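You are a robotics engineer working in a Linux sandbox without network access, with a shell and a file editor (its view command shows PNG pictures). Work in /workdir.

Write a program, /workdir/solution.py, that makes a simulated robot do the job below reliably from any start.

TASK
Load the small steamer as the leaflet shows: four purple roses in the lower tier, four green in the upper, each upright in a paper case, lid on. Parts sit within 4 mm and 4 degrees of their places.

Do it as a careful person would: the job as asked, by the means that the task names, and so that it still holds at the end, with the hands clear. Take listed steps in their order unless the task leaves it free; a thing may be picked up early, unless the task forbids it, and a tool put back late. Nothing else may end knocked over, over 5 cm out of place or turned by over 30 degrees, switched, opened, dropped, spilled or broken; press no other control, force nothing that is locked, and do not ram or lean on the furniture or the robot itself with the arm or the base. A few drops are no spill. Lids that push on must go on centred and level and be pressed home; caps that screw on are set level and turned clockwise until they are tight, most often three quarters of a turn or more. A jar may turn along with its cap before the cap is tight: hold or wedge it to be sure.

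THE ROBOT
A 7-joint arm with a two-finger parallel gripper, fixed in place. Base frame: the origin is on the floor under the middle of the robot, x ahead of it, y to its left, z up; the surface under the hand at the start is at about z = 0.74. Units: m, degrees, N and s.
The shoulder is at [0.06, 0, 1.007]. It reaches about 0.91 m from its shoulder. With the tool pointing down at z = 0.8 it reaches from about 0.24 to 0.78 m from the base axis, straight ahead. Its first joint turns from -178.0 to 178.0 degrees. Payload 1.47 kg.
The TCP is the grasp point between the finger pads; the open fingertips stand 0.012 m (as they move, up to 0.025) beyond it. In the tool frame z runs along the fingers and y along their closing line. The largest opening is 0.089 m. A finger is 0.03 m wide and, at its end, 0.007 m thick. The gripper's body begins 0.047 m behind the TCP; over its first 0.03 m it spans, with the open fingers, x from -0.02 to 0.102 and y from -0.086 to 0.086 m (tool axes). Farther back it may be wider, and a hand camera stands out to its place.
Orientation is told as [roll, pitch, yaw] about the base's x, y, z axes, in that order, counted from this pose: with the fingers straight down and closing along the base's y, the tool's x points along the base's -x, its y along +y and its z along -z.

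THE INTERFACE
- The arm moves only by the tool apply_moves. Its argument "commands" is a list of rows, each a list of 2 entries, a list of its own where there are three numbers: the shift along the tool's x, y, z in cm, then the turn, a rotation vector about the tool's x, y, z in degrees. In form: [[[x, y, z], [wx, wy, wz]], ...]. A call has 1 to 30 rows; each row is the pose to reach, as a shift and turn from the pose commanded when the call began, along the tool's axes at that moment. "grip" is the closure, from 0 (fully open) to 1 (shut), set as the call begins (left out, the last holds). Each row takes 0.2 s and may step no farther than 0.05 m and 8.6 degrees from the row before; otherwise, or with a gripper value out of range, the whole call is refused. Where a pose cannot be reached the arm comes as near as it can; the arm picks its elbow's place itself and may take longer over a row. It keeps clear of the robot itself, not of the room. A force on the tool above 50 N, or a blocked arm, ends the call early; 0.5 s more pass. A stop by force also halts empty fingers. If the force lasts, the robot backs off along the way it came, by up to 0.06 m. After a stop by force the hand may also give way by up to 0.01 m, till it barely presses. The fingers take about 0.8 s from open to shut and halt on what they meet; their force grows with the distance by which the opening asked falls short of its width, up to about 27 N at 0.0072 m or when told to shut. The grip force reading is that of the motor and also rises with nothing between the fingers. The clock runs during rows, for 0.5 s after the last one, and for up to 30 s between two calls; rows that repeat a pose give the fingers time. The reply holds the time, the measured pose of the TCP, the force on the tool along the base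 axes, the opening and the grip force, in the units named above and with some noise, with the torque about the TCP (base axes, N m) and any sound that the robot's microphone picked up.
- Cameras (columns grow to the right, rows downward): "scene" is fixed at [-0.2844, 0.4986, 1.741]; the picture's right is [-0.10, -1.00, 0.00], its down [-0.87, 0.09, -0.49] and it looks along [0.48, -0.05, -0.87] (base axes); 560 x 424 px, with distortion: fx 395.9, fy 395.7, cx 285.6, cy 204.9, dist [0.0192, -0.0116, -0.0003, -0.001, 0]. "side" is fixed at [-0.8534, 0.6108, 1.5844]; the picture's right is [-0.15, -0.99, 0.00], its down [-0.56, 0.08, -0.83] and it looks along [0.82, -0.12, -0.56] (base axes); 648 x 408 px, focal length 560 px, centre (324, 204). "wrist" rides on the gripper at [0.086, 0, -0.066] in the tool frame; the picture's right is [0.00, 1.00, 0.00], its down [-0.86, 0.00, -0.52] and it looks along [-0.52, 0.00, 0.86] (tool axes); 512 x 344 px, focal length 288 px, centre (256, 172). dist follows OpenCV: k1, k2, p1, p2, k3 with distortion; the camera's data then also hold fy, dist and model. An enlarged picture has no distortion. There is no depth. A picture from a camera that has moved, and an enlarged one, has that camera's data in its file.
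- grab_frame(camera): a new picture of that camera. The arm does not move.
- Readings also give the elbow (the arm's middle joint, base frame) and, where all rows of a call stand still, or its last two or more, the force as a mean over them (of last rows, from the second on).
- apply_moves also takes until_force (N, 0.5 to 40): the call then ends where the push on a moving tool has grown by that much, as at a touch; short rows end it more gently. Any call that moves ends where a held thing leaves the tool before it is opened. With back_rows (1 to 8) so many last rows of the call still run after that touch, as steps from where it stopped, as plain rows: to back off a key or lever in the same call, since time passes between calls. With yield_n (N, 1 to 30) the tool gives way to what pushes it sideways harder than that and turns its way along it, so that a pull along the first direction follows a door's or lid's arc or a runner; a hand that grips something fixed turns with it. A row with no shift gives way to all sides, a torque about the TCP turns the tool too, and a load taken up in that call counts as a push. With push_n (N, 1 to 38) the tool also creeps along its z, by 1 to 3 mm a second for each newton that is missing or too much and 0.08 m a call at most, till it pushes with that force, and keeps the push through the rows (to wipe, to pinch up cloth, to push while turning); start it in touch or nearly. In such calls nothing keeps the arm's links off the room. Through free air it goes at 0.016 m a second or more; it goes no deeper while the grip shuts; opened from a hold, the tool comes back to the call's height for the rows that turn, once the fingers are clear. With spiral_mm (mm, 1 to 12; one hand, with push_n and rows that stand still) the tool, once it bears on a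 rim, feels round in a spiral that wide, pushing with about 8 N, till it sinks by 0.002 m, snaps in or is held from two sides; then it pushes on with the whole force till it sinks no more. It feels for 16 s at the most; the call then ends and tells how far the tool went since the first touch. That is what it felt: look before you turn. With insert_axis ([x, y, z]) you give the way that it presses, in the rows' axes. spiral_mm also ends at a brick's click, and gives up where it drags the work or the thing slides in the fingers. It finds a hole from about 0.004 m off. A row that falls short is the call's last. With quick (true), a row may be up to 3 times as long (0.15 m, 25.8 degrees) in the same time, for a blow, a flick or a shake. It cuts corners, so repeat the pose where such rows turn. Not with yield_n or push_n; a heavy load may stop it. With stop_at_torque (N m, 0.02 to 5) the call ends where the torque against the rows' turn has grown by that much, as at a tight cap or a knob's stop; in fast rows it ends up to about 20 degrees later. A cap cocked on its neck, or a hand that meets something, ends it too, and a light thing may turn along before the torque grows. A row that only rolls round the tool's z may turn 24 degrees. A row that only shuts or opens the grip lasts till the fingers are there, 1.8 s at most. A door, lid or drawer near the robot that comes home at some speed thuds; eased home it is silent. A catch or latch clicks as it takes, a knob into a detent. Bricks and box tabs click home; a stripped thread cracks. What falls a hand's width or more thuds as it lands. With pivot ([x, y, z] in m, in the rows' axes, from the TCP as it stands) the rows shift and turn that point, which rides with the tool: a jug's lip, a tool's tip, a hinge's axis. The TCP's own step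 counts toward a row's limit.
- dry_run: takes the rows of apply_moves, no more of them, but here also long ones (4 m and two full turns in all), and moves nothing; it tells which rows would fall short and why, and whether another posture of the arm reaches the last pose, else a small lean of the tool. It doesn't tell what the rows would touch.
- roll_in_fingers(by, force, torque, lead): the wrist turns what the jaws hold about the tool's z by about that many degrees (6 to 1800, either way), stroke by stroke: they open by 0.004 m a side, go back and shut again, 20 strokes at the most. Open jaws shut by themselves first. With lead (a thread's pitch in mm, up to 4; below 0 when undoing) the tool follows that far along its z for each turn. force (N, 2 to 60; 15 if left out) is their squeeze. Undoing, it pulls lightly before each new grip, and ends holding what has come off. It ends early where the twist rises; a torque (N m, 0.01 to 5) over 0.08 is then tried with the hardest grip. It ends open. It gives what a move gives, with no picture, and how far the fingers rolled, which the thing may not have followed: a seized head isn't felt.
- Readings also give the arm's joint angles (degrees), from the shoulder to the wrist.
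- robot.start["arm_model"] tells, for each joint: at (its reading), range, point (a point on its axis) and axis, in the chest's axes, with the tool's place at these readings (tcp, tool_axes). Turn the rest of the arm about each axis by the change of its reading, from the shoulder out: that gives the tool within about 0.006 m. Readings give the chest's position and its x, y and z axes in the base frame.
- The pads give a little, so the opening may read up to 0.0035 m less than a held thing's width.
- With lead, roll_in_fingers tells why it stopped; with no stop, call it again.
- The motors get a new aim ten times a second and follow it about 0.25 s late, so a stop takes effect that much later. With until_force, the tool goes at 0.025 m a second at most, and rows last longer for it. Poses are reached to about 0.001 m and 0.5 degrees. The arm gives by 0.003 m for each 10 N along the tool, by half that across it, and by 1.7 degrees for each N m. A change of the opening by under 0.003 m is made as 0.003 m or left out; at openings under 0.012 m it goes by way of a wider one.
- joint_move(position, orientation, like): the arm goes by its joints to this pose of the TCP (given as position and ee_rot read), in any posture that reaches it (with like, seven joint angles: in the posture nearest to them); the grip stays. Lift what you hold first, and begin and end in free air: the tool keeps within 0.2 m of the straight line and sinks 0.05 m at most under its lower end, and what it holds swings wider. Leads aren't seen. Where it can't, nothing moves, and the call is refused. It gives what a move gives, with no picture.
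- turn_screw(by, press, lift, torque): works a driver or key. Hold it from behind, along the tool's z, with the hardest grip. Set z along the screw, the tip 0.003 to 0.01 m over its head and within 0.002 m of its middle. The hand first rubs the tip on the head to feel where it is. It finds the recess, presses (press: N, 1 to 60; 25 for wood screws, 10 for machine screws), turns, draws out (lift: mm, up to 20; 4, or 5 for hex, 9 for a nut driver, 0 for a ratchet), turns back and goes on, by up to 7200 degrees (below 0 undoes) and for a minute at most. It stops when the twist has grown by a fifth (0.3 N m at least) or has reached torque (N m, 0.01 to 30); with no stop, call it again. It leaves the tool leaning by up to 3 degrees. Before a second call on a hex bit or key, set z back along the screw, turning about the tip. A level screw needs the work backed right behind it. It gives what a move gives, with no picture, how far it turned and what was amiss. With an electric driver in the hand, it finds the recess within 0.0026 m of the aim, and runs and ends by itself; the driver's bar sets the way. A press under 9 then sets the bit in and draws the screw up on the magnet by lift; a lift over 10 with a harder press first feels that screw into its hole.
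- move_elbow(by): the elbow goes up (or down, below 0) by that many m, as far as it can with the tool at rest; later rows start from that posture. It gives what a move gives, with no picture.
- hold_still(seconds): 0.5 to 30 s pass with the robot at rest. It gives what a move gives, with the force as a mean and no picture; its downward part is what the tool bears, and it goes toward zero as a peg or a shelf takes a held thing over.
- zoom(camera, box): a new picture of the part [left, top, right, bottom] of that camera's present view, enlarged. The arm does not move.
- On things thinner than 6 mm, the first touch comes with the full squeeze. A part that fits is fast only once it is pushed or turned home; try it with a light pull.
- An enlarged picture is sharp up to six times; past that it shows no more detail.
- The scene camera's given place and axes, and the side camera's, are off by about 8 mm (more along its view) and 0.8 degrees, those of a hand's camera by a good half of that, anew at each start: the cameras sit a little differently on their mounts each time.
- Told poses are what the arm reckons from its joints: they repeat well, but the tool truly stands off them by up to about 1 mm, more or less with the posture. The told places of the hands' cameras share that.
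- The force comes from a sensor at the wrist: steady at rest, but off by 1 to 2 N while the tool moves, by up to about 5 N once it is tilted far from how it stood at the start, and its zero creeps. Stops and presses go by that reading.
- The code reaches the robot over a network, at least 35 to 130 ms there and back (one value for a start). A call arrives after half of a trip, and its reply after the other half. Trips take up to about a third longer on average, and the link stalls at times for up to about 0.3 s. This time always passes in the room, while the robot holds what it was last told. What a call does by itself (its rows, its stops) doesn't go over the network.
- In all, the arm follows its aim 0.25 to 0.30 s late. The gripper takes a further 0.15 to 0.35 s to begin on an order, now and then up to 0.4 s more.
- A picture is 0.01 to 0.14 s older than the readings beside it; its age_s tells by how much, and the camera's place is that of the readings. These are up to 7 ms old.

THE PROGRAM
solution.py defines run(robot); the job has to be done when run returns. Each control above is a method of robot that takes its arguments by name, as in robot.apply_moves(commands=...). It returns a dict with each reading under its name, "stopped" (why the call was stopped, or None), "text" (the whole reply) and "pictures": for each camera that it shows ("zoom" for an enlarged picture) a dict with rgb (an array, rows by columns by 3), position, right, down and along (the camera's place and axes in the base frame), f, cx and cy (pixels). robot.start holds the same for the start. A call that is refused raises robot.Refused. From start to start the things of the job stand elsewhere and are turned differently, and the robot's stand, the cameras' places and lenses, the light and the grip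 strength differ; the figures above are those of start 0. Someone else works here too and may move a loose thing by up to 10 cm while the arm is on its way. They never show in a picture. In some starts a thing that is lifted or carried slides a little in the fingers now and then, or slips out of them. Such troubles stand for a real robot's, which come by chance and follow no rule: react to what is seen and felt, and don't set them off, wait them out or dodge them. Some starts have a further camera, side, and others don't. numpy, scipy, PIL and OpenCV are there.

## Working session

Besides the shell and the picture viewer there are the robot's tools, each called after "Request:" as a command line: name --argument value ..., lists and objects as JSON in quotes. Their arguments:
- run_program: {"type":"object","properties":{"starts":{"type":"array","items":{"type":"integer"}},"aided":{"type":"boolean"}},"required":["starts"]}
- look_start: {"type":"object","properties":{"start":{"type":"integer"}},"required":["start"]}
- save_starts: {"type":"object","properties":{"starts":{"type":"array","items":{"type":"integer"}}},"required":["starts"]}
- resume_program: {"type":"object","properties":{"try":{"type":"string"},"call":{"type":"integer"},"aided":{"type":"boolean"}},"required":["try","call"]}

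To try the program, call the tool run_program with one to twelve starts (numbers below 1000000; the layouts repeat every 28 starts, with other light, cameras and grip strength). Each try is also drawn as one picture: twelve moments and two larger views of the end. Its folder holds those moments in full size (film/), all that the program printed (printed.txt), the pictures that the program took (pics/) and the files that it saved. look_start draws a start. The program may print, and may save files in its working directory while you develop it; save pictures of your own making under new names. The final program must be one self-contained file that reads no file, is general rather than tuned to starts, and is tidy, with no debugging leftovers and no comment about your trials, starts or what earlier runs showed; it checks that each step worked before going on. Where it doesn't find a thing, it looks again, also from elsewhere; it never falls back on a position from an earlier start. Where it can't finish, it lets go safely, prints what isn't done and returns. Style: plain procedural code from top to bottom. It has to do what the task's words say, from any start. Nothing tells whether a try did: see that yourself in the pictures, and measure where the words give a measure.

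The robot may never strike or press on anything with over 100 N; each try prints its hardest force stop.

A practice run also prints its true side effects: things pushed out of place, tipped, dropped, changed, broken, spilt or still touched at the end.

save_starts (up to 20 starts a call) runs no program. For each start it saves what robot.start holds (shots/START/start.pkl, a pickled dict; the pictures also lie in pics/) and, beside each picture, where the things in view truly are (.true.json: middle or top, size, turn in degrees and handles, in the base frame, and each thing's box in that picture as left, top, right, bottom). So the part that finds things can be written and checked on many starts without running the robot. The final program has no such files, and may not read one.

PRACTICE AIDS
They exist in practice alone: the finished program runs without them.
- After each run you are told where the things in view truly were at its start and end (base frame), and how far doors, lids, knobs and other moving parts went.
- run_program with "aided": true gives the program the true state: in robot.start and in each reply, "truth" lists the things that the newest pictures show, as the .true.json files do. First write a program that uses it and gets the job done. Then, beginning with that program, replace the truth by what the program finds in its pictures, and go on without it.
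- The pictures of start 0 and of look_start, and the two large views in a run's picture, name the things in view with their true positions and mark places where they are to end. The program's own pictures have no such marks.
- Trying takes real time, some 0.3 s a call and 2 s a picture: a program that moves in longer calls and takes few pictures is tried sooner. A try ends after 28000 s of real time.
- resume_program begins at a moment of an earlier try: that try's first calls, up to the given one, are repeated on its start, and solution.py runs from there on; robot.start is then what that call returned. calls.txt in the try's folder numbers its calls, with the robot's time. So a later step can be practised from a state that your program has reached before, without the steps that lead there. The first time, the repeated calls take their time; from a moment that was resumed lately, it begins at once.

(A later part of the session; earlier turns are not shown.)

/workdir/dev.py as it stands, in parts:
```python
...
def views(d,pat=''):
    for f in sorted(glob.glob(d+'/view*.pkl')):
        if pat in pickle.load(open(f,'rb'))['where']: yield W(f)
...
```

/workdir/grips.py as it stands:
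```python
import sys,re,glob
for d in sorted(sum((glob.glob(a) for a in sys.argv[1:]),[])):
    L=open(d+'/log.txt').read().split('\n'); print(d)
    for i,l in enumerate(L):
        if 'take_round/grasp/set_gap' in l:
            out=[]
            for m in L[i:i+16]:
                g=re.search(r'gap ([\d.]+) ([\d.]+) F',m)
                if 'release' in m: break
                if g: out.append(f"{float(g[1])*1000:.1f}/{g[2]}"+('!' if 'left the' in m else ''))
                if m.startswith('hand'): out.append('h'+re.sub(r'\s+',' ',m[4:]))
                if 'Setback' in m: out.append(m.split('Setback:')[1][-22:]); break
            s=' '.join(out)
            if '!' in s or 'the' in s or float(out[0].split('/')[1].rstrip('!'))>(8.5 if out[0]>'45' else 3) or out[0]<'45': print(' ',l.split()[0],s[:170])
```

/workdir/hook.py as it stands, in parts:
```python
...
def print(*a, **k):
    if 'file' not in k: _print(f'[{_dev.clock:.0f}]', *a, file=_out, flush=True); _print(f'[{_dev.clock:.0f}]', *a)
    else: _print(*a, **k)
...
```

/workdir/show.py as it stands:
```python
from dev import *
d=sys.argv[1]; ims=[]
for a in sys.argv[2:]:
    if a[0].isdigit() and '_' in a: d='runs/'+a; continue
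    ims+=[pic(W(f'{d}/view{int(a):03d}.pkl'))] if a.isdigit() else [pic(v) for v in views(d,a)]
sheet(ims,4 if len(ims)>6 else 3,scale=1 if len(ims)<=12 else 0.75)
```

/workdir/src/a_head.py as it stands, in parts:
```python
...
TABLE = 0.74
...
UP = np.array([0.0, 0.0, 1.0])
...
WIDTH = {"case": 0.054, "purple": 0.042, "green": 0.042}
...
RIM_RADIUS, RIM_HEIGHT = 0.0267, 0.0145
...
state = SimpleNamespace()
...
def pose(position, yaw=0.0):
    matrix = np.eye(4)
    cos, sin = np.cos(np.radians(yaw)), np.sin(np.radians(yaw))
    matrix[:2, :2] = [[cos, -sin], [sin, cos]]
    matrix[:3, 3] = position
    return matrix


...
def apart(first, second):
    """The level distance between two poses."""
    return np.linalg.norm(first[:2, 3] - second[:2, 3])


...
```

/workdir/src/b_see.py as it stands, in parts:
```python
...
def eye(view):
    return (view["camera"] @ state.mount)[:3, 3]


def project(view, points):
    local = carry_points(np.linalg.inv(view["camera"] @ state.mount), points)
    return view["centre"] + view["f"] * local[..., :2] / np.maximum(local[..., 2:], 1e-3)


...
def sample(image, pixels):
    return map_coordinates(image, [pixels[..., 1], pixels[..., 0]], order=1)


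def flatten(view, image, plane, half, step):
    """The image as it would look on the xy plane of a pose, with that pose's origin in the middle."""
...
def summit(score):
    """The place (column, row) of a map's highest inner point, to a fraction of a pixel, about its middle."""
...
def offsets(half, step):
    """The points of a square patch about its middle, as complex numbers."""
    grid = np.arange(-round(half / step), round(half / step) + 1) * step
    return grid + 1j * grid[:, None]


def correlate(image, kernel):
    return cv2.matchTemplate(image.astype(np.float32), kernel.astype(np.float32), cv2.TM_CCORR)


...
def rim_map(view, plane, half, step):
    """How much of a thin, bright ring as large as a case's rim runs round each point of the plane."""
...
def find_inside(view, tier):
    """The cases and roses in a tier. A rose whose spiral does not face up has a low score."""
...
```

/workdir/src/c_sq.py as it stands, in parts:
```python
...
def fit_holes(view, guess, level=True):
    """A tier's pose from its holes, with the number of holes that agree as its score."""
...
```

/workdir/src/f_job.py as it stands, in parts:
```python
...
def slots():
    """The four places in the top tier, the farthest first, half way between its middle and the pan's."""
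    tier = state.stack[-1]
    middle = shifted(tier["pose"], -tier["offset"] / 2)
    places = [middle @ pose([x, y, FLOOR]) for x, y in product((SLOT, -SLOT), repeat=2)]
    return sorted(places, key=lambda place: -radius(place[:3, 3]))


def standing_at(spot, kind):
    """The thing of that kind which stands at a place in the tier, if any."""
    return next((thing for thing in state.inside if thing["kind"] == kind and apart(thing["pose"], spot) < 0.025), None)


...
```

```bash
cd /workdir; d=runs/025_start26; grep -n -E "inside|VIEW|hand |Setback|set_gap" $d/log.txt | cut -c1-190 | sed -n '20,150p'
```

```text
48:[108] VIEW 18 stack_lower_tier/stack_on/seat_square/measure_in_hand
49:[108] in hand 17 [-1.58  1.78 -0.01] [ 1.12 -0.2  -0.18] 3.4
54:[114] stack_lower_tier/stack_on/seat_square/release/release/set_gap 1 p [ 42. -83.] [586. 855.] err [ 0.   0.  -0.7] 0.6 gap 0.0401 0.1 F [0.5, 0.0, 0.4] q [ 50  29 -10  96   6  55  79]  
57:[119] VIEW 19 stack_lower_tier/stack_on/measure_on_steamer/look_at
60:[120] VIEW 20 fill/inspect/inspect/look_at
61:inside  |  |  |  0
64:[131] VIEW 21 fill/do_next_chore/bring/take_round
68:[138] fill/do_next_chore/bring/take_round/grasp/set_gap 1 p [81. 18.] [655. 769.] err [ 0.2 -0.6  0.1] 0.0 gap 0.0593 2.1 F [0.0, 0.4, 0.0] q [ 63  44  19  96 -15  29 -11] stopped in row 
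70:[140] VIEW 22 fill/do_next_chore/bring/take_round
71:hand 0.56 [ 2.08 -0.18] 15
74:[148] VIEW 23 fill/do_next_chore/bring/set_round
75:hand 0.72 [ 1.25 -0.16] 15
79:[156] fill/do_next_chore/bring/set_round/release/release/set_gap 1 p [ 41. -37.] [706. 835.] err [0. 0. 0.] 0.0 gap 0.0597 0.0 F [0.2, 0.2, 0.5] q [46 47 -5 74 -7 48 44]  
82:[161] VIEW 24 fill/inspect/inspect/look_at
83:inside c0.45 [-0.3  0.1] |  |  |  1
86:[170] VIEW 25 fill/do_next_chore/bring/take_round
90:[176] fill/do_next_chore/bring/take_round/grasp/set_gap 1 p [ 74. -30.] [612. 770.] err [-0.1  0.1  0.4] 0.0 gap 0.0543 4.9 F [0.0, 0.7, 1.1] q [ 71  36   5 106 -23  27  50]  
92:[178] VIEW 26 fill/do_next_chore/bring/take_round
93:hand 0.49 [-0.28  0.04] 15
96:[185] VIEW 27 fill/do_next_chore/bring/set_round
97:hand 0.83 [-0.62 -0.13] 15
102:[194] fill/do_next_chore/bring/set_round/release/release/set_gap 1 p [46. 49.] [701. 834.] err [0. 0. 0.] 0.5 gap 0.0587 0.0 F [-0.2, 0.7, 0.2] q [ 29  49  21  73  -5  51 -50]  
105:[199] VIEW 28 fill/inspect/inspect/look_at
106:inside c0.65 [-0.4  0. ] | c0.76 [-0.1 -0.3] |  |  2
109:[209] VIEW 29 fill/do_next_chore/bring/take_round
113:[215] fill/do_next_chore/bring/take_round/grasp/set_gap 1 p [ 90. -37.] [591. 770.] err [-0.1  0.1  0.2] 0.5 gap 0.0528 2.3 F [-0.3, 0.9, 0.3] q [ 82  33  10 110 -31  28  63]  
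115:[217] VIEW 30 fill/do_next_chore/bring/take_round
116:hand 0.6 [ 1.12 -0.12] 15
119:[227] VIEW 31 fill/do_next_chore/bring/set_round
120:hand 0.75 [0.92 0.4 ] 15
124:[234] fill/do_next_chore/bring/set_round/release/release/set_gap 1 p [  40. -127.] [642. 835.] err [ 0.1 -0.1 -0.1] 0.0 gap 0.0583 0.0 F [-0.2, -0.1, 0.3] q [ 53  52 -16  62   1  76 128]
127:[242] VIEW 32 fill/inspect/inspect/look_at
128:inside c0.59 [-0.4  0.1] | c0.75 [-0.2 -0.2] | c0.66 [0.2 0.4] |  3
131:[250] VIEW 33 fill/do_next_chore/bring/take_round
135:[256] fill/do_next_chore/bring/take_round/grasp/set_gap 1 p [ 65. -36.] [590. 770.] err [ 0.  -0.1  0. ] 0.5 gap 0.0532 3.2 F [-0.1, 0.8, 0.3] q [ 61  33   5 110 -26  28  59]  
137:[258] VIEW 34 fill/do_next_chore/bring/take_round
138:hand 0.69 [0.06 0.53] 15
142:[269] VIEW 35 fill/do_next_chore/bring/set_round
143:hand 0.67 [ 0.08 -0.14] 15
147:[277] fill/do_next_chore/bring/set_round/release/release/set_gap 1 p [ 46. 139.] [634. 834.] err [ 0.   0.1 -0.1] 0.0 gap 0.0587 0.1 F [-0.5, 0.0, -0.2] q [  25   56   32   60  -16   81 
150:[286] VIEW 36 fill/inspect/inspect/look_at
151:inside c0.59 [-0.4  0.1] | c0.73 [-0.1 -0.3] | c0.73 [0.3 0.6] | c0.76 [-0.6  0.3] 4
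154:[295] VIEW 37 fill/do_next_chore/bring/take_round
158:[302] fill/do_next_chore/bring/take_round/grasp/set_gap 1 p [2. 0.] [773. 772.] err [0. 0. 0.] 0.0 gap 0.0384 1.8 F [-0.1, 0.5, 0.9] q [ 4 63 -4 59  6 38 -3]  
160:[304] VIEW 38 fill/do_next_chore/bring/take_round
161:hand 0.52 [1.63 0.5 ] 20
164:[312] VIEW 39 fill/do_next_chore/bring/set_round
165:hand 0.53 [2.15 0.46] 20
169:[320] fill/do_next_chore/bring/set_round/release/release/set_gap 1 p [ 40. -36.] [708. 850.] err [ 0.   0.  -0.1] 0.2 gap 0.0481 0.0 F [0.1, 0.6, 0.5] q [ 51  44 -11  80  -8  42  45]  
172:[324] VIEW 40 fill/inspect/inspect/look_at
173:inside p0.75 [-4.6  1.8] | c0.72 [-0.2 -0.3] | c0.65 [0.3 0.5] | c0.77 [-0.6  0.2] 4
176:[329] VIEW 41 fill/do_next_chore/move_to_table/take_round
179:[334] fill/do_next_chore/move_to_table/take_round/grasp/set_gap 1 p [ 41. -30.] [710. 840.] err [0.  0.  0.8] 0.1 gap 0.0524 26.3 F [-0.1, 0.5, 2.3] q [45 50 -4 67 -2 55 33]  
181:[336] VIEW 42 fill/do_next_chore/move_to_table/take_round
182:hand 0.46 [1.84 0.29] 10
187:[351] fill/do_next_chore/move_to_table/put_down/release/release/set_gap 1 p [ 74. -18.] [614. 776.] err [ 0.   0.  -0.2] 0.1 gap 0.0528 13.3 F [-0.2, 0.2, 0.0] q [ 68  36   7 103 -14  32
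190:[356] VIEW 43 fill/inspect/inspect/look_at
191:inside  | c0.74 [-0.1 -0.3] | c0.74 [0.2 0.5] | c0.77 [-0.6  0.3] 3
194:[365] VIEW 44 fill/do_next_chore/bring/take_round
198:[372] fill/do_next_chore/bring/take_round/grasp/set_gap 1 p [ 84. -61.] [513. 770.] err [0.1 0.2 0.3] 0.2 gap 0.0547 5.8 F [0.1, 0.2, 1.3] q [ 83  24   4 124 -32  29  90]  
200:[374] VIEW 45 fill/do_next_chore/bring/take_round
201:hand 0.57 [-0.65  0.15] 15
204:[382] VIEW 46 fill/do_next_chore/bring/set_round
205:hand 0.7 [-0.11  0.13] 15
209:[390] fill/do_next_chore/bring/set_round/release/release/set_gap 1 p [ 40. -37.] [707. 834.] err [ 0.8  0.  -0.1] 0.0 gap 0.0587 0.1 F [-0.2, 0.4, 0.4] q [46 47 -5 74 -8 47 44]  
212:[395] VIEW 47 fill/inspect/inspect/look_at
213:inside c0.57 [-0.6 -0.2] | c0.71 [-0.1 -0.2] | c0.74 [0.2 0.6] | c0.72 [-0.6  0.3] 4
216:[404] VIEW 48 fill/do_next_chore/bring/take_round
222:[412] fill/do_next_chore/bring/take_round/grasp/set_gap 1 p [ 4. -6.] [643. 772.] err [ 0.  -0.1  0.4] 0.0 gap 0.0388 1.8 F [-0.4, 0.2, 1.4] q [ 9 41 -5 95  4 34  3]  
224:[414] VIEW 49 fill/do_next_chore/bring/take_round
225:hand 0.5 [0.05 0.01] 10
228:[422] VIEW 50 fill/do_next_chore/bring/set_round
229:hand 0.47 [ 0.08 -0.36] 10
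233:[430] fill/do_next_chore/bring/set_round/release/release/set_gap 1 p [ 40. -37.] [711. 849.] err [0.  0.  0.1] 0.5 gap 0.0477 0.0 F [-0.1, 0.2, 0.5] q [44 50 -3 65 -4 57 40]  
236:[434] VIEW 51 fill/inspect/inspect/look_at
237:inside c0.50 [-0.8  0.2] p0.74 [-1.1  1.2] | c0.77 [-0.2 -0.3] | c0.76 [0.2 0.5] | c0.73 [-0.6  0.3] 5
240:[443] VIEW 52 fill/do_next_chore/bring/take_round
243:[447] Setback: the purple rose does not fit between the fingers
246:[451] VIEW 53 recover/look_again/look_at
248:[454] VIEW 54 fill/inspect/inspect/look_at
249:inside c0.49 [-0.7  0.3] p0.76 [-0.8  1.2] | c0.74 [-0.2 -0.2] | c0.73 [0.2 0.5] | c0.73 [-0.6  0.3] 5
252:[463] VIEW 55 fill/do_next_chore/bring/take_round
254:[465] Setback: the purple rose does not fit between the fingers
257:[469] VIEW 56 recover/look_again/look_at
259:[472] VIEW 57 fill/inspect/inspect/look_at
260:inside c0.57 [-0.8  0.2] p0.76 [-0.8  1.2] | c0.76 [-0.2 -0.4] | c0.72 [0.2 0.4] | c0.82 [-0.6  0.2] 5
263:[481] VIEW 58 fill/do_next_chore/bring/take_round
265:[483] Setback: the purple rose does not fit between the fingers
268:[487] VIEW 59 recover/look_again/look_at
270:[491] VIEW 60 fill/inspect/inspect/look_at
271:inside c0.49 [-0.7  0.1] p0.76 [-0.7  1.1] | c0.77 [-0.1 -0.4] | c0.68 [0.3 0.5] | c0.76 [-0.5  0.2] 5
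274:[499] VIEW 61 fill/do_next_chore/bring/take_round
276:[502] Setback: the purple rose does not fit between the fingers
279:[506] VIEW 62 recover/look_again/look_at
281:[509] VIEW 63 fill/inspect/inspect/look_at
282:inside c0.44 [-0.6  0.1] p0.78 [-0.7  1.1] | c0.76 [-0.1 -0.3] | c0.71 [0.4 0.4] | c0.75 [-0.5  0.2] 5
285:[518] VIEW 64 fill/do_next_chore/bring/take_round
287:[521] Setback: the purple rose does not fit between the fingers
290:[525] VIEW 65 recover/look_again/look_at
292:[528] VIEW 66 fill/inspect/inspect/look_at
293:inside c0.59 [-0.8  0.1] p0.75 [-0.9  1.1] | c0.79 [-0.2 -0.3] | c0.70 [0.2 0.4] | c0.73 [-0.6  0.1] 5
296:[537] VIEW 67 fill/do_next_chore/bring/take_round
298:[539] Setback: the purple rose does not fit between the fingers
301:[543] VIEW 68 recover/look_again/look_at
303:[547] VIEW 69 fill/inspect/inspect/look_at
304:inside p0.75 [-0.8  1.1] | c0.67 [-0.  -0.3] | c0.68 [0.3 0.5] | c0.77 [-0.6  0.2] 4
307:[552] VIEW 70 fill/do_next_chore/move_to_table/take_round
311:[557] Setback: the purple rose does not fit between the fingers
314:[562] VIEW 71 recover/look_again/look_at
316:[564] VIEW 72 fill/inspect/inspect/look_at
317:inside p0.75 [-0.7  1.4] | c0.63 [-0.1 -0.4] | c0.74 [0.2 0.6] | c0.75 [-0.6  0.3] 4
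320:[569] VIEW 73 fill/do_next_chore/move_to_table/take_round
323:[572] Setback: the purple rose does not fit between the fingers
326:[577] VIEW 74 recover/look_again/look_at
328:[579] VIEW 75 fill/inspect/inspect/look_at
329:inside c0.46 [-0.1  1.9] p0.76 [-0.1  2.7] | c0.75 [-0.1 -0.3] | c0.71 [0.3 0.5] | c0.75 [-0.5  0.3] 5
331:[582] VIEW 76 fill/do_next_chore/shift_case
334:[588] fill/do_next_chore/shift_case/grasp/set_gap 1 p [ 41. -37.] [708. 834.] err [-0.1  0.   0.3] 0.0 gap 0.0547 5.9 F [-0.6, 0.3, 1.1] q [46 47 -5 74 -8 47 44]  
338:[593] fill/do_next_chore/shift_case/release/release/set_gap 1 p [ 40. -36.] [706. 834.] err [0. 0. 0.] 0.0 gap 0.0587 0.1 F [-0.4, 0.5, 0.8] q [46 46 -5 75 -8 47 44]  
341:[597] VIEW 77 fill/inspect/inspect/look_at
342:inside c0.53 [ 0.6 -0.4] p0.76 [0.5 0.1] | c0.75 [-0.1 -0.2] | c0.67 [0.3 0.5] | c0.76 [-0.5  0.3] 5
345:[605] VIEW 78 fill/do_next_chore/bring/take_round
347:[608] Setback: the purple rose does not fit between the fingers
350:[612] VIEW 79 recover/look_again/look_at
352:[615] VIEW 80 fill/inspect/inspect/look_at
353:inside c0.47 [ 0.7 -0.5] p0.76 [ 0.7 -0. ] | c0.71 [-0.1 -0.3] | c0.69 [0.2 0.4] | c0.76 [-0.6  0.2] 5
356:[623] VIEW 81 fill/do_next_chore/bring/take_round
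358:[626] Setback: the purple rose does not fit between the fingers
361:[630] VIEW 82 recover/look_again/look_at
363:[633] VIEW 83 fill/inspect/inspect/look_at
364:inside c0.51 [ 0.7 -0.3] p0.74 [0.5 0. ] | c0.73 [-0.1 -0.2] | c0.67 [0.3 0.6] | c0.73 [-0.5  0.4] 5
```

```bash
cd /workdir; python show.py runs/025_start26 36 40 41 51 52 69; cat runs/025_start26/log.txt | sed -n '176,190p' | cut -c1-260
```

```text
[329] VIEW 41 fill/do_next_chore/move_to_table/take_round
[332] fill/do_next_chore/move_to_table/take_round/grasp/lower/move 6 p [ 41. -30.] [709. 843.] err [-0.3  0.2  0.5] 0.3 gap 0.0536 0.0 F [-0.3, 0.4, 0.6] q [44 50 -4 67 -2 56 33]  
[333] fill/do_next_chore/move_to_table/take_round/grasp/lower/move 3 p [ 41. -30.] [710. 840.] err [ 0.1  0.2 -0.1] 0.2 gap 0.0536 0.9 F [-0.3, 0.4, 1.3] q [45 50 -4 67 -2 55 33]  
[334] fill/do_next_chore/move_to_table/take_round/grasp/set_gap 1 p [ 41. -30.] [710. 840.] err [0.  0.  0.8] 0.1 gap 0.0524 26.3 F [-0.1, 0.5, 2.3] q [45 50 -4 67 -2 55 33]  
[336] fill/do_next_chore/move_to_table/take_round/move 7 p [ 41. -30.] [709. 870.] err [-0.5 -0.  -0.9] 0.1 gap 0.0524 27.0 F [-0.1, 0.3, -0.1] q [45 48 -4 65 -2 58 33]  
[336] VIEW 42 fill/do_next_chore/move_to_table/take_round
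hand 0.46 [1.84 0.29] 10
[339] fill/do_next_chore/move_to_table/put_down/travel/rise/move 9 p [ 41. -30.] [709. 918.] err [ 0.4 -0.1 -0.4] 0.1 gap 0.0524 25.7 F [-0.3, 0.3, 0.0] q [44 46 -4 60 -2 65 32]  
[344] fill/do_next_chore/move_to_table/put_down/travel/move 22 p [ 74. -18.] [613. 920.] err [ 0.1 -0.5  0.7] 0.2 gap 0.0524 26.4 F [0.0, 0.6, 0.0] q [66 23  9 97 -9 50 24]  
[347] fill/do_next_chore/move_to_table/put_down/travel/move 12 p [ 74. -18.] [614. 812.] err [-0.   0.5 -0.1] 0.1 gap 0.0524 26.4 F [-0.1, 0.5, 0.1] q [ 67  32   8 102 -12  37  28]  
[349] fill/do_next_chore/move_to_table/put_down/lower/move 8 p [ 74. -18.] [614. 776.] err [-0.3  0.   1.2] 0.2 gap 0.0524 25.9 F [0.0, 0.6, 0.6] q [ 68  36   7 103 -14  32  29] stopped in row 8: the force on the tool changed by as much as was asked; the comma
[351] fill/do_next_chore/move_to_table/put_down/release/release/set_gap 1 p [ 74. -18.] [614. 776.] err [ 0.   0.  -0.2] 0.1 gap 0.0528 13.3 F [-0.2, 0.2, 0.0] q [ 68  36   7 103 -14  32  29]  
[353] fill/do_next_chore/move_to_table/put_down/release/release/rise/move 9 p [ 74. -18.] [614. 912.] err [-0.3  0.1  0.1] 0.1 gap 0.0528 12.9 F [-0.1, 0.5, -0.2] q [ 66  24  10  98 -10  49  25]  
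[356] fill/inspect/inspect/look_at/travel/move 14 p [43. -0.] [643. 927.] err [ 0.2 -0.9  0.2] 0.2 gap 0.0887 0.1 F [-0.1, 1.0, 0.4] q [ 39  20   4 107  -3  28   2]  
[356] VIEW 43 fill/inspect/inspect/look_at
```

View /workdir/v/t.png

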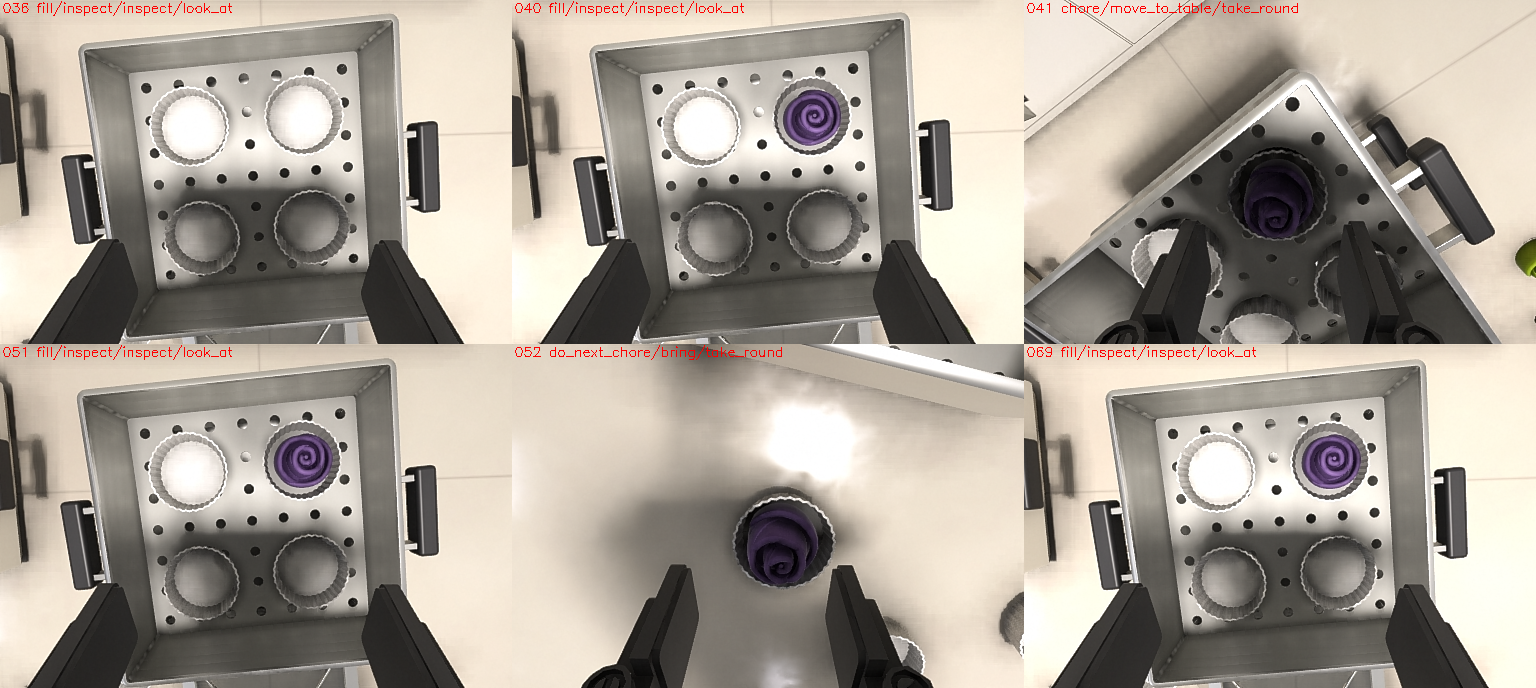

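```bash
cd /workdir; python grips.py 'runs/025*' | cut -c1-170 | head -70; ls -d runs/02[0-5]* | tr '\n' ' '
```

```text
runs/025_start19
  [339] 52.1/0.0 52.1/0.0 ase is not in the hand
  [366] 52.1/9.4 51.5/0.1! ase is not in the hand
  [390] 51.5/24.3 60.8/0.9! 52.4/1.4 h 0.39 [ 3.34 -1.03] 15 as slid in the fingers
  [430] 52.9/0.7! 52.9/2.4 h 0.58 [ 0.81 -0.57] 15 52.9/2.0 52.9/2.7 h 0.74 [-0.02 -0.22] 15 52.9/2.6 52.9/2.2 52.9/2.1
  [475] 38.9/2.0 38.9/2.0 h 0.51 [ 1.24 -1.11] 10 38.9/1.3 38.9/1.5 h 0.48 [ 1.73 -0.75] 10 38.9/1.7 38.9/0.9 38.9/0.9 38.9/0.9
  [513] 38.4/1.5 38.4/1.2 h 0.54 [ 0.93 -0.48] 10 38.4/1.5 38.4/1.2 h 0.6 [ 0.54 -1.35] 10 38.4/1.8 38.4/1.4 38.4/1.6
  [551] 38.1/2.0 38.1/1.0 h 0.51 [0.32 0.52] 10 38.1/1.2 38.1/1.1 h 0.51 [0.37 0.63] 10 38.1/1.2 38.1/1.1 38.1/0.8
  [592] 38.9/2.5 38.9/1.6 h 0.51 [-0.31 0.75] 10 38.9/1.5 38.9/1.5 h 0.48 [-0.41 -0.17] 10 38.9/1.6 38.9/1.8 38.9/1.9
  [757] 51.5/25.1 60.8/0.1! 52.9/2.2 h 0.52 [ 0.35 -0.29] 15 52.9/2.3 52.9/2.7 h 0.68 [ 0.78 -0.15] 15 52.9/2.5 52.9/1.9 52.4/2.4
  [849] 38.4/2.1 38.4/1.1 h 0.52 [1.15 0.14] 10 38.4/0.9 38.4/1.3 h 0.53 [ 0.18 -0.16] 10 38.4/1.9 38.4/1.6 38.4/1.5
  [906] 38.4/1.1 38.4/1.3 h 0.61 [ 0.65 -1.54] 10 38.4/0.7 38.4/1.2 h 0.57 [ 1.3 -1.37] 10 38.4/1.1 38.4/0.9 38.4/1.2
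  [965] 38.9/1.3 38.9/1.7 h 0.63 [ 1.15 -0.1 ] 15 38.9/1.3 38.9/1.0 h 0.58 [ 2.17 -0.57] 15 38.9/1.6 38.9/1.7 38.9/1.2
  [1000] 38.4/1.2 38.4/1.4 h 0.42 [ 1.53 -1.01] 0 38.4/1.1 38.4/1.2 h 0.4 [ 0.2 -0.84] 0 38.4/1.3 38.4/1.0 38.4/1.1
runs/025_start21
  [133] 54.7/9.5 54.7/9.2 h 0.65 [ 0.68 -0.29] 15 54.7/10.2 54.7/9.8 h 0.79 [0.93 0.04] 15 54.7/9.4 54.7/9.6 54.7/9.0
  [253] 54.7/8.6 54.7/8.5 h 0.65 [-0.02 -0.05] 15 54.7/7.8 54.7/9.3 54.7/8.3 h 0.79 [-0.72 -0.12] 15 54.7/8.3 54.7/8.5 54.7/8.2 54.7/8.8
  [299] 38.8/2.8 38.8/1.5 h 0.51 [2.06 0.05] 5 38.8/1.5 38.8/0.8 h 0.55 [2.06 0.04] 5 38.8/1.8 38.8/1.0 38.8/1.6
  [335] 38.4/2.1 38.4/1.6 h 0.51 [ 0.54 -0.3 ] 10 38.4/1.8 38.4/1.6 h 0.48 [ 0.92 -0.75] 10 38.4/1.9 38.4/2.2 38.4/1.4
  [372] 38.8/2.0 38.4/1.1 h 0.57 [ 1.42 -0.35] 10 38.4/1.1 38.4/1.4 h 0.51 [ 1.53 -0.95] 10 38.4/1.4 38.4/1.2 38.4/1.4 38.4/1.2
  [407] 38.4/1.4 38.4/1.8 h 0.49 [0.42 0.16] 0 38.4/2.2 38.4/1.0! 38.1/1.7 h 0.54 [ 1.93 -0.08] 0 38.1/1.2 38.1/1.0 38.1/1.1
  [540] 54.4/9.2 54.4/9.0 h 0.65 [-0.01 -0.06] 20 54.4/8.4 54.4/8.8 h 0.8 [ 0.28 -0.27] 20 54.4/9.2 54.4/8.6 54.4/8.5
  [578] 52.9/9.0 52.0/0.0! ase is not in the hand
  [604] 52.4/10.1 51.2/0.1! ase is not in the hand
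  [674] 52.9/6.7 52.0/24.8! 51.7/23.8 h 0.62 [ 0.48 -0.16] 15 51.7/23.6 51.7/24.0 51.7/23.4 h 0.69 [-0.2 -0.11] 15 51.7/24.4 51.7/24.2 51.7/23.8
  [726] 38.4/2.3 38.4/1.5 h 0.55 [ 1.84 -0.79] 10 38.4/1.0 38.4/1.2 h 0.53 [ 1.96 -1.45] 10 38.4/1.3 38.4/1.7 38.4/1.3
  [768] 38.4/1.8 38.4/1.0 h 0.56 [0.24 0.6 ] 10 38.4/1.0 38.4/1.5 h 0.59 [0.8 0.13] 10 38.4/0.8 38.4/1.1 38.4/1.2 38.4/1.5
  [846] 38.8/1.6 38.4/1.1 h 0.54 [-0.12 -0.34] 10 38.4/1.8 38.4/1.4 h 0.49 [ 0.02 -0.39] 10 38.4/1.4 38.4/1.7 38.4/1.6
  [881] 38.1/5.8 38.1/0.0! 38.1/0.1 ose is not in the hand
  [942] 38.1/1.4 38.1/1.0 h 0.42 [-0.09 -0.73] 0 38.1/0.5 38.1/1.7 h 0.4 [ 2.67 -1.34] 0 38.1/0.5 38.1/1.0 38.1/0.1
runs/025_start24
  [332] 38.4/1.9 38.4/1.4 h 0.61 [1.07 0.36] 10 38.4/1.6 38.4/1.1 h 0.61 [2.38 0.6 ] 10 38.4/1.1 38.4/1.6 38.4/1.6 38.4/1.4
  [390] 38.9/1.7 38.9/1.5 h 0.55 [ 0.24 -0.89] 10 38.9/1.4 38.9/1.1 h 0.54 [ 0.59 -0.43] 10 38.9/1.5 38.9/1.2 38.9/1.6
  [450] 38.9/2.0 38.9/1.5 h 0.62 [ 0.83 -0.96] 10 38.9/0.9 38.9/1.3 h 0.56 [ 0.59 -0.59] 10 38.9/1.7 38.9/1.5 38.9/1.0
  [486] 38.9/1.9 38.4/1.2 h 0.51 [ 0.52 -0.39] 10 38.4/1.1 38.4/1.1 h 0.46 [6.19 2.15] 10 as slid in the fingers
  [538] 38.9/2.6 38.9/1.2 h 0.45 [ 0.35 -0.87] 0 38.9/1.3 38.9/1.8 h 0.49 [-0.15 -0.91] 0 38.9/1.4 38.9/1.1 38.9/1.1
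  [792] 38.9/1.6 38.9/1.8 h 0.56 [ 1.14 -0.65] 10 37.9/0.1! ose is not in the hand
  [822] 38.4/1.8 38.4/1.3 h 0.54 [ 0.57 -0.38] 10 38.4/1.5 38.4/1.6 h 0.58 [ 0.82 -0.18] 10 38.4/1.7 38.4/1.3 38.4/1.6
  [863] 38.4/1.2! 38.4/1.5 h 0.58 [-0.28 -0.46] 10 38.4/1.5 38.4/1.5 h 0.55 [ 0.18 -0.09] 10 38.4/1.0 38.4/1.2 38.4/1.6
  [902] 38.9/1.6 38.9/2.1 h 0.62 [0.71 0.58] 10 38.9/1.4 38.9/1.6 38.9/1.4 h 0.48 [1.01 0.37] 10 38.9/1.4 38.9/1.6 38.9/1.5
  [947] 38.9/1.8 38.9/2.2 h 0.45 [ 1.43 -0.92] 0 38.9/1.3 38.9/1.4 h 0.47 [ 0.75 -1.48] 0 38.9/1.7 38.4/1.2 38.4/1.0
runs/025_start25
  [215] 61.1/1.1! 52.8/2.5 h 0.57 [ 1.31 -0.14] 15 52.8/2.2 52.8/3.0 h 0.84 [1.14 0. ] 15 52.8/2.3 52.8/2.5 52.8/3.4
  [351] 38.7/1.7 38.7/1.6 h 0.52 [-0.63 0.71] 10 38.7/1.7 38.7/1.8 h 0.52 [-0.44 0.97] 10 38.7/1.6 38.7/1.5 38.7/1.4
  [391] 38.7/2.0 38.4/1.2 h 0.58 [0.13 0.06] 15 38.4/1.9 38.4/1.2 h 0.58 [ 0.42 -0.33] 15 38.4/1.6 38.4/1.0 38.4/1.9
  [427] 38.7/1.6! 38.7/1.6 h 0.56 [1.01 0.69] 10 38.7/1.8 38.7/1.1 h 0.55 [1.07 0.93] 10 38.7/1.4 38.7/1.0 38.7/1.8
  [463] 38.7/2.3 38.7/1.6 h 0.56 [0.51 0.19] 10 38.7/1.9 38.4/2.0 h 0.57 [1.82 0.33] 10 38.4/1.6 38.4/1.9 38.4/1.5
  [549] 54.7/6.4 54.7/6.2 h 0.67 [0.24 0.68] 15 54.7/6.4 51.5/0.0! ase is not in the hand
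  [783] 38.4/2.5 38.4/1.4 h 0.58 [1.11 0.05] 10 37.6/0.1! ose is not in the hand
  [811] 38.4/1.5 38.4/1.1 h 0.53 [ 0.9 -0.51] 10 38.4/1.1 38.4/0.3 h 0.51 [ 1.02 -0.42] 10 38.4/1.4 38.4/1.0 38.4/1.0
  [848] 39.2/1.8 38.7/1.7 h 0.71 [0.5 0.46] 32 38.7/1.1 38.7/1.3 h 0.69 [0.34 0.22] 32 38.7/0.7 38.7/1.5 38.7/1.2 38.7/1.2
  [885] 38.4/1.7 38.4/0.8 h 0.48 [-0.54 1.02] 10 38.4/1.1 38.4/1.1 h 0.5 [0.01 0.46] 10 38.4/0.8 38.4/1.0 38.4/1.2
  [954] 38.7/2.2 38.7/1.6 h 0.57 [0.06 0.03] 15 38.7/1.5 38.7/1.0 h 0.56 [-0.1 0.35] 15 38.7/1.4 38.7/0.9 38.7/1.3 38.7/1.1
runs/025_start26
  [138] 59.3/2.1! 52.8/1.9 h 0.56 [ 2.08 -0.18] 15 52.8/2.1 52.8/1.9 h 0.72 [ 1.25 -0.16] 15 52.8/2.0 52.8/1.9 52.8/1.8
  [302] 38.4/1.8 38.4/1.7 h 0.52 [1.63 0.5 ] 20 38.4/1.2 38.4/1.4 h 0.53 [2.15 0.46] 20 38.4/1.1 38.4/1.8 38.4/1.3
  [334] 52.4/26.3 52.4/27.0 h 0.46 [1.84 0.29] 10 52.4/25.7 52.4/26.4 52.4/26.4 52.4/25.9
  [412] 38.8/1.8 38.8/1.0 h 0.5 [0.05 0.01] 10 38.8/1.1 38.8/1.8 h 0.47 [ 0.08 -0.36] 10 38.8/1.6 38.8/1.3 38.8/1.6
runs/025_start8
  [134] 52.8/10.2 53.2/3.7 h 0.55 [ 0.59 -1.4 ] 32 53.2/3.9 53.2/3.5 h 0.66 [ 0.18 -0.98] 32 53.2/3.8 53.2/3.8 53.2/3.8 52.8/3.7
  [304] 38.7/1.9 38.5/1.4 h 0.61 [ 0.89 -1.68] 20 38.5/1.3 38.5/1.3 h 0.56 [ 0.21 -1.43] 20 38.5/1.3 38.5/1.4 38.5/1.3
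  [364] 38.5/1.9 38.5/2.0 h 0.61 [ 1.01 -1. ] 20 38.5/1.6 38.5/1.9 h 0.58 [ 0.76 -1.43] 20 38.5/1.6 38.5/1.5 38.5/1.4
  [401] 38.5/1.5 38.5/1.9 h 0.41 [ 1.15 -1.53] 10 38.5/1.6 38.5/1.4 h 0.51 [ 0.85 -1.5 ] 10 38.5/1.5 38.5/1.2 38.5/1.7
  [437] 38.7/1.6! 38.7/2.0 h 0.34 [12. 0.05] 0 as slid in the fingers
  [472] 38.7/1.5 38.5/1.3 h 0.46 [12. 1.31] 0 as slid in the fingers
  [506] 38.5/2.4 38.1/1.9 h 0.37 [12. 1.1] 0 as slid in the fingers
  [541] 38.7/1.6 38.7/1.9 h 0.39 [ 1.05 -1.19] 0 38.7/1.7 38.7/1.1 h 0.38 [12. 0.13] 0 as slid in the fingers
  [573] 38.5/1.6 38.5/1.5 h 0.5 [ 0.3 -0.97] 10 38.5/1.1 38.5/1.0 h 0.52 [-0.31 -0.09] 10 38.5/1.4 38.5/1.5 38.5/1.8
  [814] 38.7/1.9 38.7/1.8 h 0.61 [ 0.1 -1.42] 20 38.7/1.5 38.7/1.8 h 0.55 [ 0. -0.7] 20 38.7/1.7 38.7/1.9 38.7/1.7
  [851] 38.7/1.6 38.7/1.5 h 0.5 [-0.08 0.43] 20 38.7/1.3 38.7/1.2 h 0.53 [ 0.03 -0.29] 20 38.7/1.0 38.7/1.4 38.7/1.0
runs/020_start23 runs/020_start3 runs/020_start41 runs/021_start22 runs/021_start3 runs/021_start8 runs/022_start13 runs/022_start3 runs/022_start8 runs/023_start10 runs/023_start11 runs/023_start12 runs/023_start6 runs/023_start7 runs/023_start9 runs/024_start11 runs/024_start14 runs/024_start15 runs/024_start16 runs/024_start17 runs/024_start18 runs/025_start19 runs/025_start21 runs/025_start24 runs/025_start25 runs/025_start26 runs/025_start8 
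```

```bash
cd /workdir; cat > t9.py <<'E'
from dev import *
def rim2(view, plane, half, step):
    spot = offsets(0.03, step)
    half += spot.real.max()
    grey = cv2.GaussianBlur(flatten(view, view["grey"], plane, half, step), (0, 0), 1.0)
    free = flatten(view, view["free"], plane, half, step)
    slope = (cv2.Sobel(grey, -1, 1, 0) + 1j * cv2.Sobel(grey, -1, 0, 1)) / 8
    unit = slope / np.sqrt(abs(slope) ** 2 + 0.015 ** 2) * free
    out=[]
    for r in (RIM_RADIUS-0.0011, RIM_RADIUS+0.0011):
        ring = np.exp(-((abs(spot) - r) / 0.0007) ** 2)
        k = ring*np.exp(1j*np.angle(spot))
        out.append((correlate(unit.real,k.real)+correlate(unit.imag,k.imag))/ np.maximum(correlate(free, ring), 0.6 * ring.sum()))
    return out
R=[]
for d in sorted(glob.glob('runs/02[345]*')):
    for v in views(d,'inspect'):
        tier=state.stack[-1]; s=fit_holes(v,tier['pose']); tier['pose']=s['pose']
        if 'offset' not in tier: tier['offset']=np.zeros(3)
        state.inside=find_inside(v,tier['pose'])
        for k,sp in enumerate(slots()):
            P=sp@pose(UP*RIM_HEIGHT)
            a=rim_map(v,P,0.008,0.0005); i,o=rim2(v,P,0.008,0.0005)
            c=standing_at(sp,'case') is not None; r=any(standing_at(sp,x) is not None for x in('purple','green'))
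            R.append((d[5:],v['name'][-7:-4],k,c,r,a.max(),i.max(),(-o).max(),((i-o)/2).max(),*(summit(i)[0]-summit(a)[0])/2,*(summit(i-o)[0]-summit(a)[0])/2))
pickle.dump(R,open('v/rim.pk','wb'))
A=np.array([r[3:] for r in R],float)
for name,m in (('empty',(A[:,0]==0)&(A[:,1]==0)),('case',(A[:,0]==1)&(A[:,1]==0)),('case+rose',(A[:,0]==1)&(A[:,1]==1)),('rose only',(A[:,0]==0)&(A[:,1]==1))):
    print(name,m.sum()); 
    if m.sum(): print(np.percentile(A[m,2:],[0,1,10,50,90,99,100],axis=0).T)
E
time python t9.py
```

```text
empty 262
[[  0.05   0.05   0.07   0.1    0.16   0.18   0.21]
 [ -0.03  -0.02   0.04   0.19   0.46   0.48   0.49]
 [  0.01   0.04   0.15   0.31   0.46   0.58   0.62]
 [  0.09   0.12   0.15   0.17   0.2    0.21   0.23]
 [-13.27 -12.87 -11.63  -0.31   9.15  12.34  12.76]
 [-14.02 -13.26 -11.4   -0.23  10.67  12.32  12.67]
 [-12.92 -12.02  -8.44  -0.05   1.87  10.98  12.71]
 [-11.8  -11.22  -3.69   0.01   4.07  11.18  11.52]]
case 270
[[ 0.45  0.58  0.68  0.75  0.82  0.85  0.88]
 [ 0.64  0.67  0.75  0.82  0.88  0.91  0.92]
 [ 0.36  0.38  0.48  0.63  0.75  0.8   0.82]
 [ 0.5   0.52  0.62  0.72  0.8   0.82  0.84]
 [-0.25 -0.24 -0.19 -0.    0.15  0.2   0.23]
 [-0.19 -0.15 -0.09 -0.01  0.11  0.17  0.21]
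 [-0.15 -0.13 -0.06  0.    0.07  0.13  0.16]
 [-0.25 -0.21 -0.07  0.01  0.15  0.24  0.3 ]]
case+rose 204
[[ 0.45  0.47  0.58  0.67  0.73  0.77  0.79]
 [ 0.79  0.79  0.84  0.91  0.94  0.95  0.95]
 [ 0.22  0.24  0.32  0.51  0.62  0.66  0.68]
 [ 0.51  0.54  0.6   0.7   0.76  0.78  0.81]
 [-0.44 -0.39 -0.22  0.06  0.24  0.38  0.45]
 [-0.16 -0.15 -0.1   0.04  0.16  0.22  0.37]
 [-0.42 -0.35 -0.22  0.01  0.24  0.38  0.43]
 [-0.21 -0.17 -0.09  0.04  0.14  0.23  0.25]]
rose only 4
[[ 0.36  0.36  0.36  0.38  0.41  0.42  0.42]
 [ 0.91  0.91  0.92  0.93  0.95  0.96  0.96]
 [ 0.24  0.24  0.24  0.25  0.26  0.27  0.27]
 [ 0.53  0.54  0.55  0.57  0.6   0.6   0.61]
 [-0.27 -0.26 -0.14  0.17  0.23  0.24  0.24]
 [-0.04 -0.04  0.    0.12  0.21  0.25  0.25]
 [-0.1  -0.1  -0.07  0.01  0.1   0.13  0.13]
 [-0.08 -0.07 -0.    0.19  0.33  0.38  0.39]]
real	0m32.160s
user	0m31.219s
sys	0m1.523s
```

```bash
cd /workdir; cp -r src src_025; cat > t9.py <<'E'
from dev import *
old_rim=rim_map
def rim2(view, plane, half, step):
    spot = offsets(0.031, step)
    half += spot.real.max()
    pixel = max(0.0008, np.linalg.norm(eye(view) - plane[:3, 3]) / view["f"])
    grey = cv2.GaussianBlur(flatten(view, view["grey"], plane, half, step), (0, 0), 1.0)
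    free = flatten(view, view["free"], plane, half, step)
    slope = (cv2.Sobel(grey, -1, 1, 0) + 1j * cv2.Sobel(grey, -1, 0, 1)) / 8
    slope *= free / np.hypot(abs(slope), 0.012e-3 / pixel)
    inner, outer = (np.exp(-((abs(spot) - RIM_RADIUS + side * 1.35 * pixel) / 0.0007) ** 2) for side in (1, -1))
    kernel = (inner - outer) * np.exp(1j * np.angle(spot))
    rising = sum(correlate(part(slope), part(kernel)) for part in (np.real, np.imag))
    return rising / np.maximum(correlate(free, inner + outer), 0.6 * (inner + outer).sum())
from collections import defaultdict
R=defaultdict(list)
for d in sorted(glob.glob('runs/02[345]*')):
    for v in views(d,''):
        w=v['where']
        def both(P,tag,s=0.012):
            P=P@pose(UP*RIM_HEIGHT); a=summit(old_rim(v,P,s,0.0005)); b=summit(rim2(v,P,s,0.0005))
            R[tag].append((a[1],b[1],*(b[0]-a[0])/2))
        if state.held and state.held['kind'] in WIDTH:
            both(v['tool']@state.held['grasp'],'held '+state.held['kind'][:4]+(' set' if 'set_round' in w else ''))
        elif w.endswith('take_round'):
            t=min(state.things+state.inside,key=lambda t:apart(t['pose'],v['tool'])); both(t['pose'],'hover '+t['kind'][:4])
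        elif 'search' in w and v['truth']:
            for t in v['truth']:
                k=next((k for k in WIDTH if k in t['name']),None)
                P=pose([*t['centre'][:2],TABLE])
                if k and sample(v['free'],project(v,P[None,:3,3]))[0]>0.99 and not np.allclose(state.mount,np.eye(4)): both(P,'search '+k[:4],0.008)
for k in sorted(R):
    print(k,len(R[k])); print(np.percentile(R[k],[0,2,10,50,90,98,100],axis=0).T)
E
time python t9.py
```

```text
held case 53
[[ 0.05  0.24  0.49  0.63  0.76  0.84  0.86]
 [ 0.05  0.08  0.33  0.6   0.7   0.76  0.8 ]
 [-0.99 -0.86 -0.33  0.02  0.17  1.73 22.58]
 [-0.42 -0.26 -0.1   0.03  0.26  4.71  4.82]]
held case set 46
[[ 0.28  0.4   0.66  0.75  0.82  0.83  0.84]
 [ 0.2   0.22  0.53  0.68  0.76  0.78  0.8 ]
 [-1.17 -0.27 -0.12  0.04  0.12  0.46  2.71]
 [-2.48 -0.63 -0.12 -0.01  0.16  0.56  1.23]]
held gree 28
[[  0.18   0.19   0.2    0.25   0.38   0.41   0.42]
 [  0.11   0.12   0.13   0.17   0.2    0.24   0.25]
 [-20.19 -19.18 -17.46  -4.84   3.67  11.62  14.28]
 [-20.4  -20.24 -17.58   0.16  17.54  21.81  23.12]]
held gree set 24
[[  0.16   0.16   0.34   0.39   0.43   0.49   0.51]
 [  0.07   0.08   0.17   0.22   0.26   0.31   0.34]
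 [-17.12 -16.87 -10.68  -0.59   1.69  14.43  16.54]
 [-21.52 -19.41 -15.21  -0.18  14.91  18.66  20.96]]
held purp 29
[[  0.17   0.18   0.2    0.24   0.35   0.44   0.52]
 [  0.12   0.12   0.13   0.17   0.22   0.28   0.31]
 [-19.3  -17.76 -14.6   -0.84   6.69  16.56  21.14]
 [ -2.01  -1.39  -0.33   2.53  21.15  23.04  24.  ]]
held purp set 25
[[  0.31   0.31   0.33   0.37   0.42   0.44   0.44]
 [  0.16   0.17   0.17   0.22   0.25   0.28   0.29]
 [-19.28 -19.12 -14.87  -5.26   0.93   7.02  10.53]
 [-20.48 -19.21 -11.87   0.2   19.87  21.63  21.63]]
hover case 52
[[ 0.68  0.75  0.79  0.86  0.9   0.91  0.92]
 [ 0.61  0.67  0.72  0.8   0.85  0.87  0.88]
 [-0.08 -0.06 -0.04  0.05  0.12  0.14  0.16]
 [-0.16 -0.12 -0.09  0.02  0.1   0.12  0.14]]
hover gree 27
[[  0.14   0.15   0.16   0.19   0.26   0.49   0.72]
 [  0.09   0.09   0.1    0.12   0.16   0.3    0.44]
 [-17.9  -16.32  -9.28  -0.08   6.     9.5   12.16]
 [-14.1  -12.14  -4.73   1.25  18.1   18.93  18.93]]
hover purp 41
[[  0.07   0.11   0.14   0.2    0.62   0.72   0.73]
 [  0.03   0.08   0.1    0.13   0.56   0.63   0.7 ]
 [-19.45 -19.34 -18.06  -0.24   0.13   7.81   9.92]
 [-23.39 -15.29  -8.41  -0.02  18.5   20.09  20.94]]
search case 603
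[[  0.06   0.27   0.52   0.75   0.85   0.91   0.97]
 [  0.03   0.23   0.39   0.59   0.76   0.83   0.91]
 [-15.57  -1.34  -0.88   0.07   0.75   1.3    4.86]
 [ -5.21  -1.08  -0.61  -0.02   0.67   1.29   6.38]]
search gree 163
[[  0.04   0.06   0.1    0.18   0.32   0.39   0.49]
 [  0.05   0.06   0.09   0.18   0.23   0.29   0.33]
 [-15.93 -14.94 -11.15   0.25  13.21  15.61  16.  ]
 [-15.56 -14.32 -11.54   0.    11.94  14.54  16.  ]]
search purp 364
[[  0.03   0.06   0.1    0.18   0.27   0.34   0.44]
 [  0.04   0.07   0.1    0.18   0.24   0.28   0.31]
 [-16.   -15.57 -13.07  -1.14  12.21  15.13  16.  ]
 [-15.83 -15.2  -12.46  -0.11  12.07  15.    16.  ]]
real	0m30.638s
user	0m29.771s
sys	0m0.686s
```

```bash
cd /workdir; cat >> t9.py <<'E'
A=np.array(R['held case']); print(A[np.argsort(A[:,1])][:16])
A=np.array(R['held case set']); print(A[np.argsort(A[:,1])][:6])
E
sed -i 's/R\[tag\].append((a\[1\],b\[1\],\*(b\[0\]-a\[0\])\/2))/R[tag].append((a[1],b[1],*(b[0]-a[0])\/2,v["gap"]*1000,int(d[5:8]),int(d.split("start")[1]),int(v["name"][-7:-4])))/; s/^for k in sorted(R):/for k in []:/; s/elif .search. in w/elif 0/' t9.py; python t9.py
```

```text
Traceback (most recent call last):
  File "/workdir/t9.py", line 26, in <module>
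    t=min(state.things+state.inside,key=lambda t:apart(t['pose'],v['tool'])); both(t['pose'],'hover '+t['kind'][:4])
                                                                              ~~~~^^^^^^^^^^^^^^^^^^^^^^^^^^^^^^^^^^
  File "/workdir/t9.py", line 22, in both
    R[tag].append((a[1],b[1],*(b[0]-a[0])/2,v["gap"]*1000,int(d[5:8]),int(d.split("start")[1]),int(v["name"][-7:-4])))
                                            ~^^^^^^^
KeyError: 'gap'
```

```bash
cd /workdir; sed -i 's/v\["gap"\]/state.gap/' t9.py; python t9.py
```

```text
[[ 0.05  0.05 22.58  4.79 52.1  25.   19.   46.  ]
 [ 0.24  0.08  1.77  4.82 51.2  25.   21.   74.  ]
 [ 0.28  0.13  0.74  2.77 52.   25.   21.   70.  ]
 [ 0.32  0.22  0.01 -0.42 51.5  25.   19.   50.  ]
 [ 0.49  0.3  -0.99  0.4  54.3  25.    8.   30.  ]
 [ 0.39  0.31  0.02  0.12 52.4  25.   19.   54.  ]
 [ 0.55  0.37  0.13 -0.27 53.2  25.    8.   22.  ]
 [ 0.57  0.39 -0.1   0.17 52.4  25.    8.   90.  ]
 [ 0.54  0.43  0.16 -0.2  54.   25.   19.   96.  ]
 [ 0.57  0.44 -0.64 -0.1  52.8  25.   25.   32.  ]
 [ 0.56  0.44 -0.87  0.27 52.8  25.    8.   26.  ]
 [ 0.6   0.45 -0.3  -0.12 54.3  25.    8.   78.  ]
 [ 0.57  0.46  0.24  0.14 54.7  25.   26.   45.  ]
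 [ 0.54  0.47 -0.41 -0.07 53.9  25.    8.   86.  ]
 [ 0.58  0.5   0.02  0.14 52.9  25.   19.   57.  ]
 [ 0.58  0.52 -0.33 -0.08 53.5  25.   19.   34.  ]]
[[ 0.28  0.2  -1.17  1.23 51.5  25.   25.   68.  ]
 [ 0.41  0.23  2.71 -2.48 52.4  25.    8.   91.  ]
 [ 0.57  0.46  0.11  0.01 52.4  25.    8.   35.  ]
 [ 0.66  0.48  0.21 -0.43 53.2  25.    8.   23.  ]
 [ 0.67  0.51  0.13  0.15 54.4  25.   24.   41.  ]
 [ 0.68  0.55 -0.11 -0.02 52.9  25.   19.   93.  ]]
```

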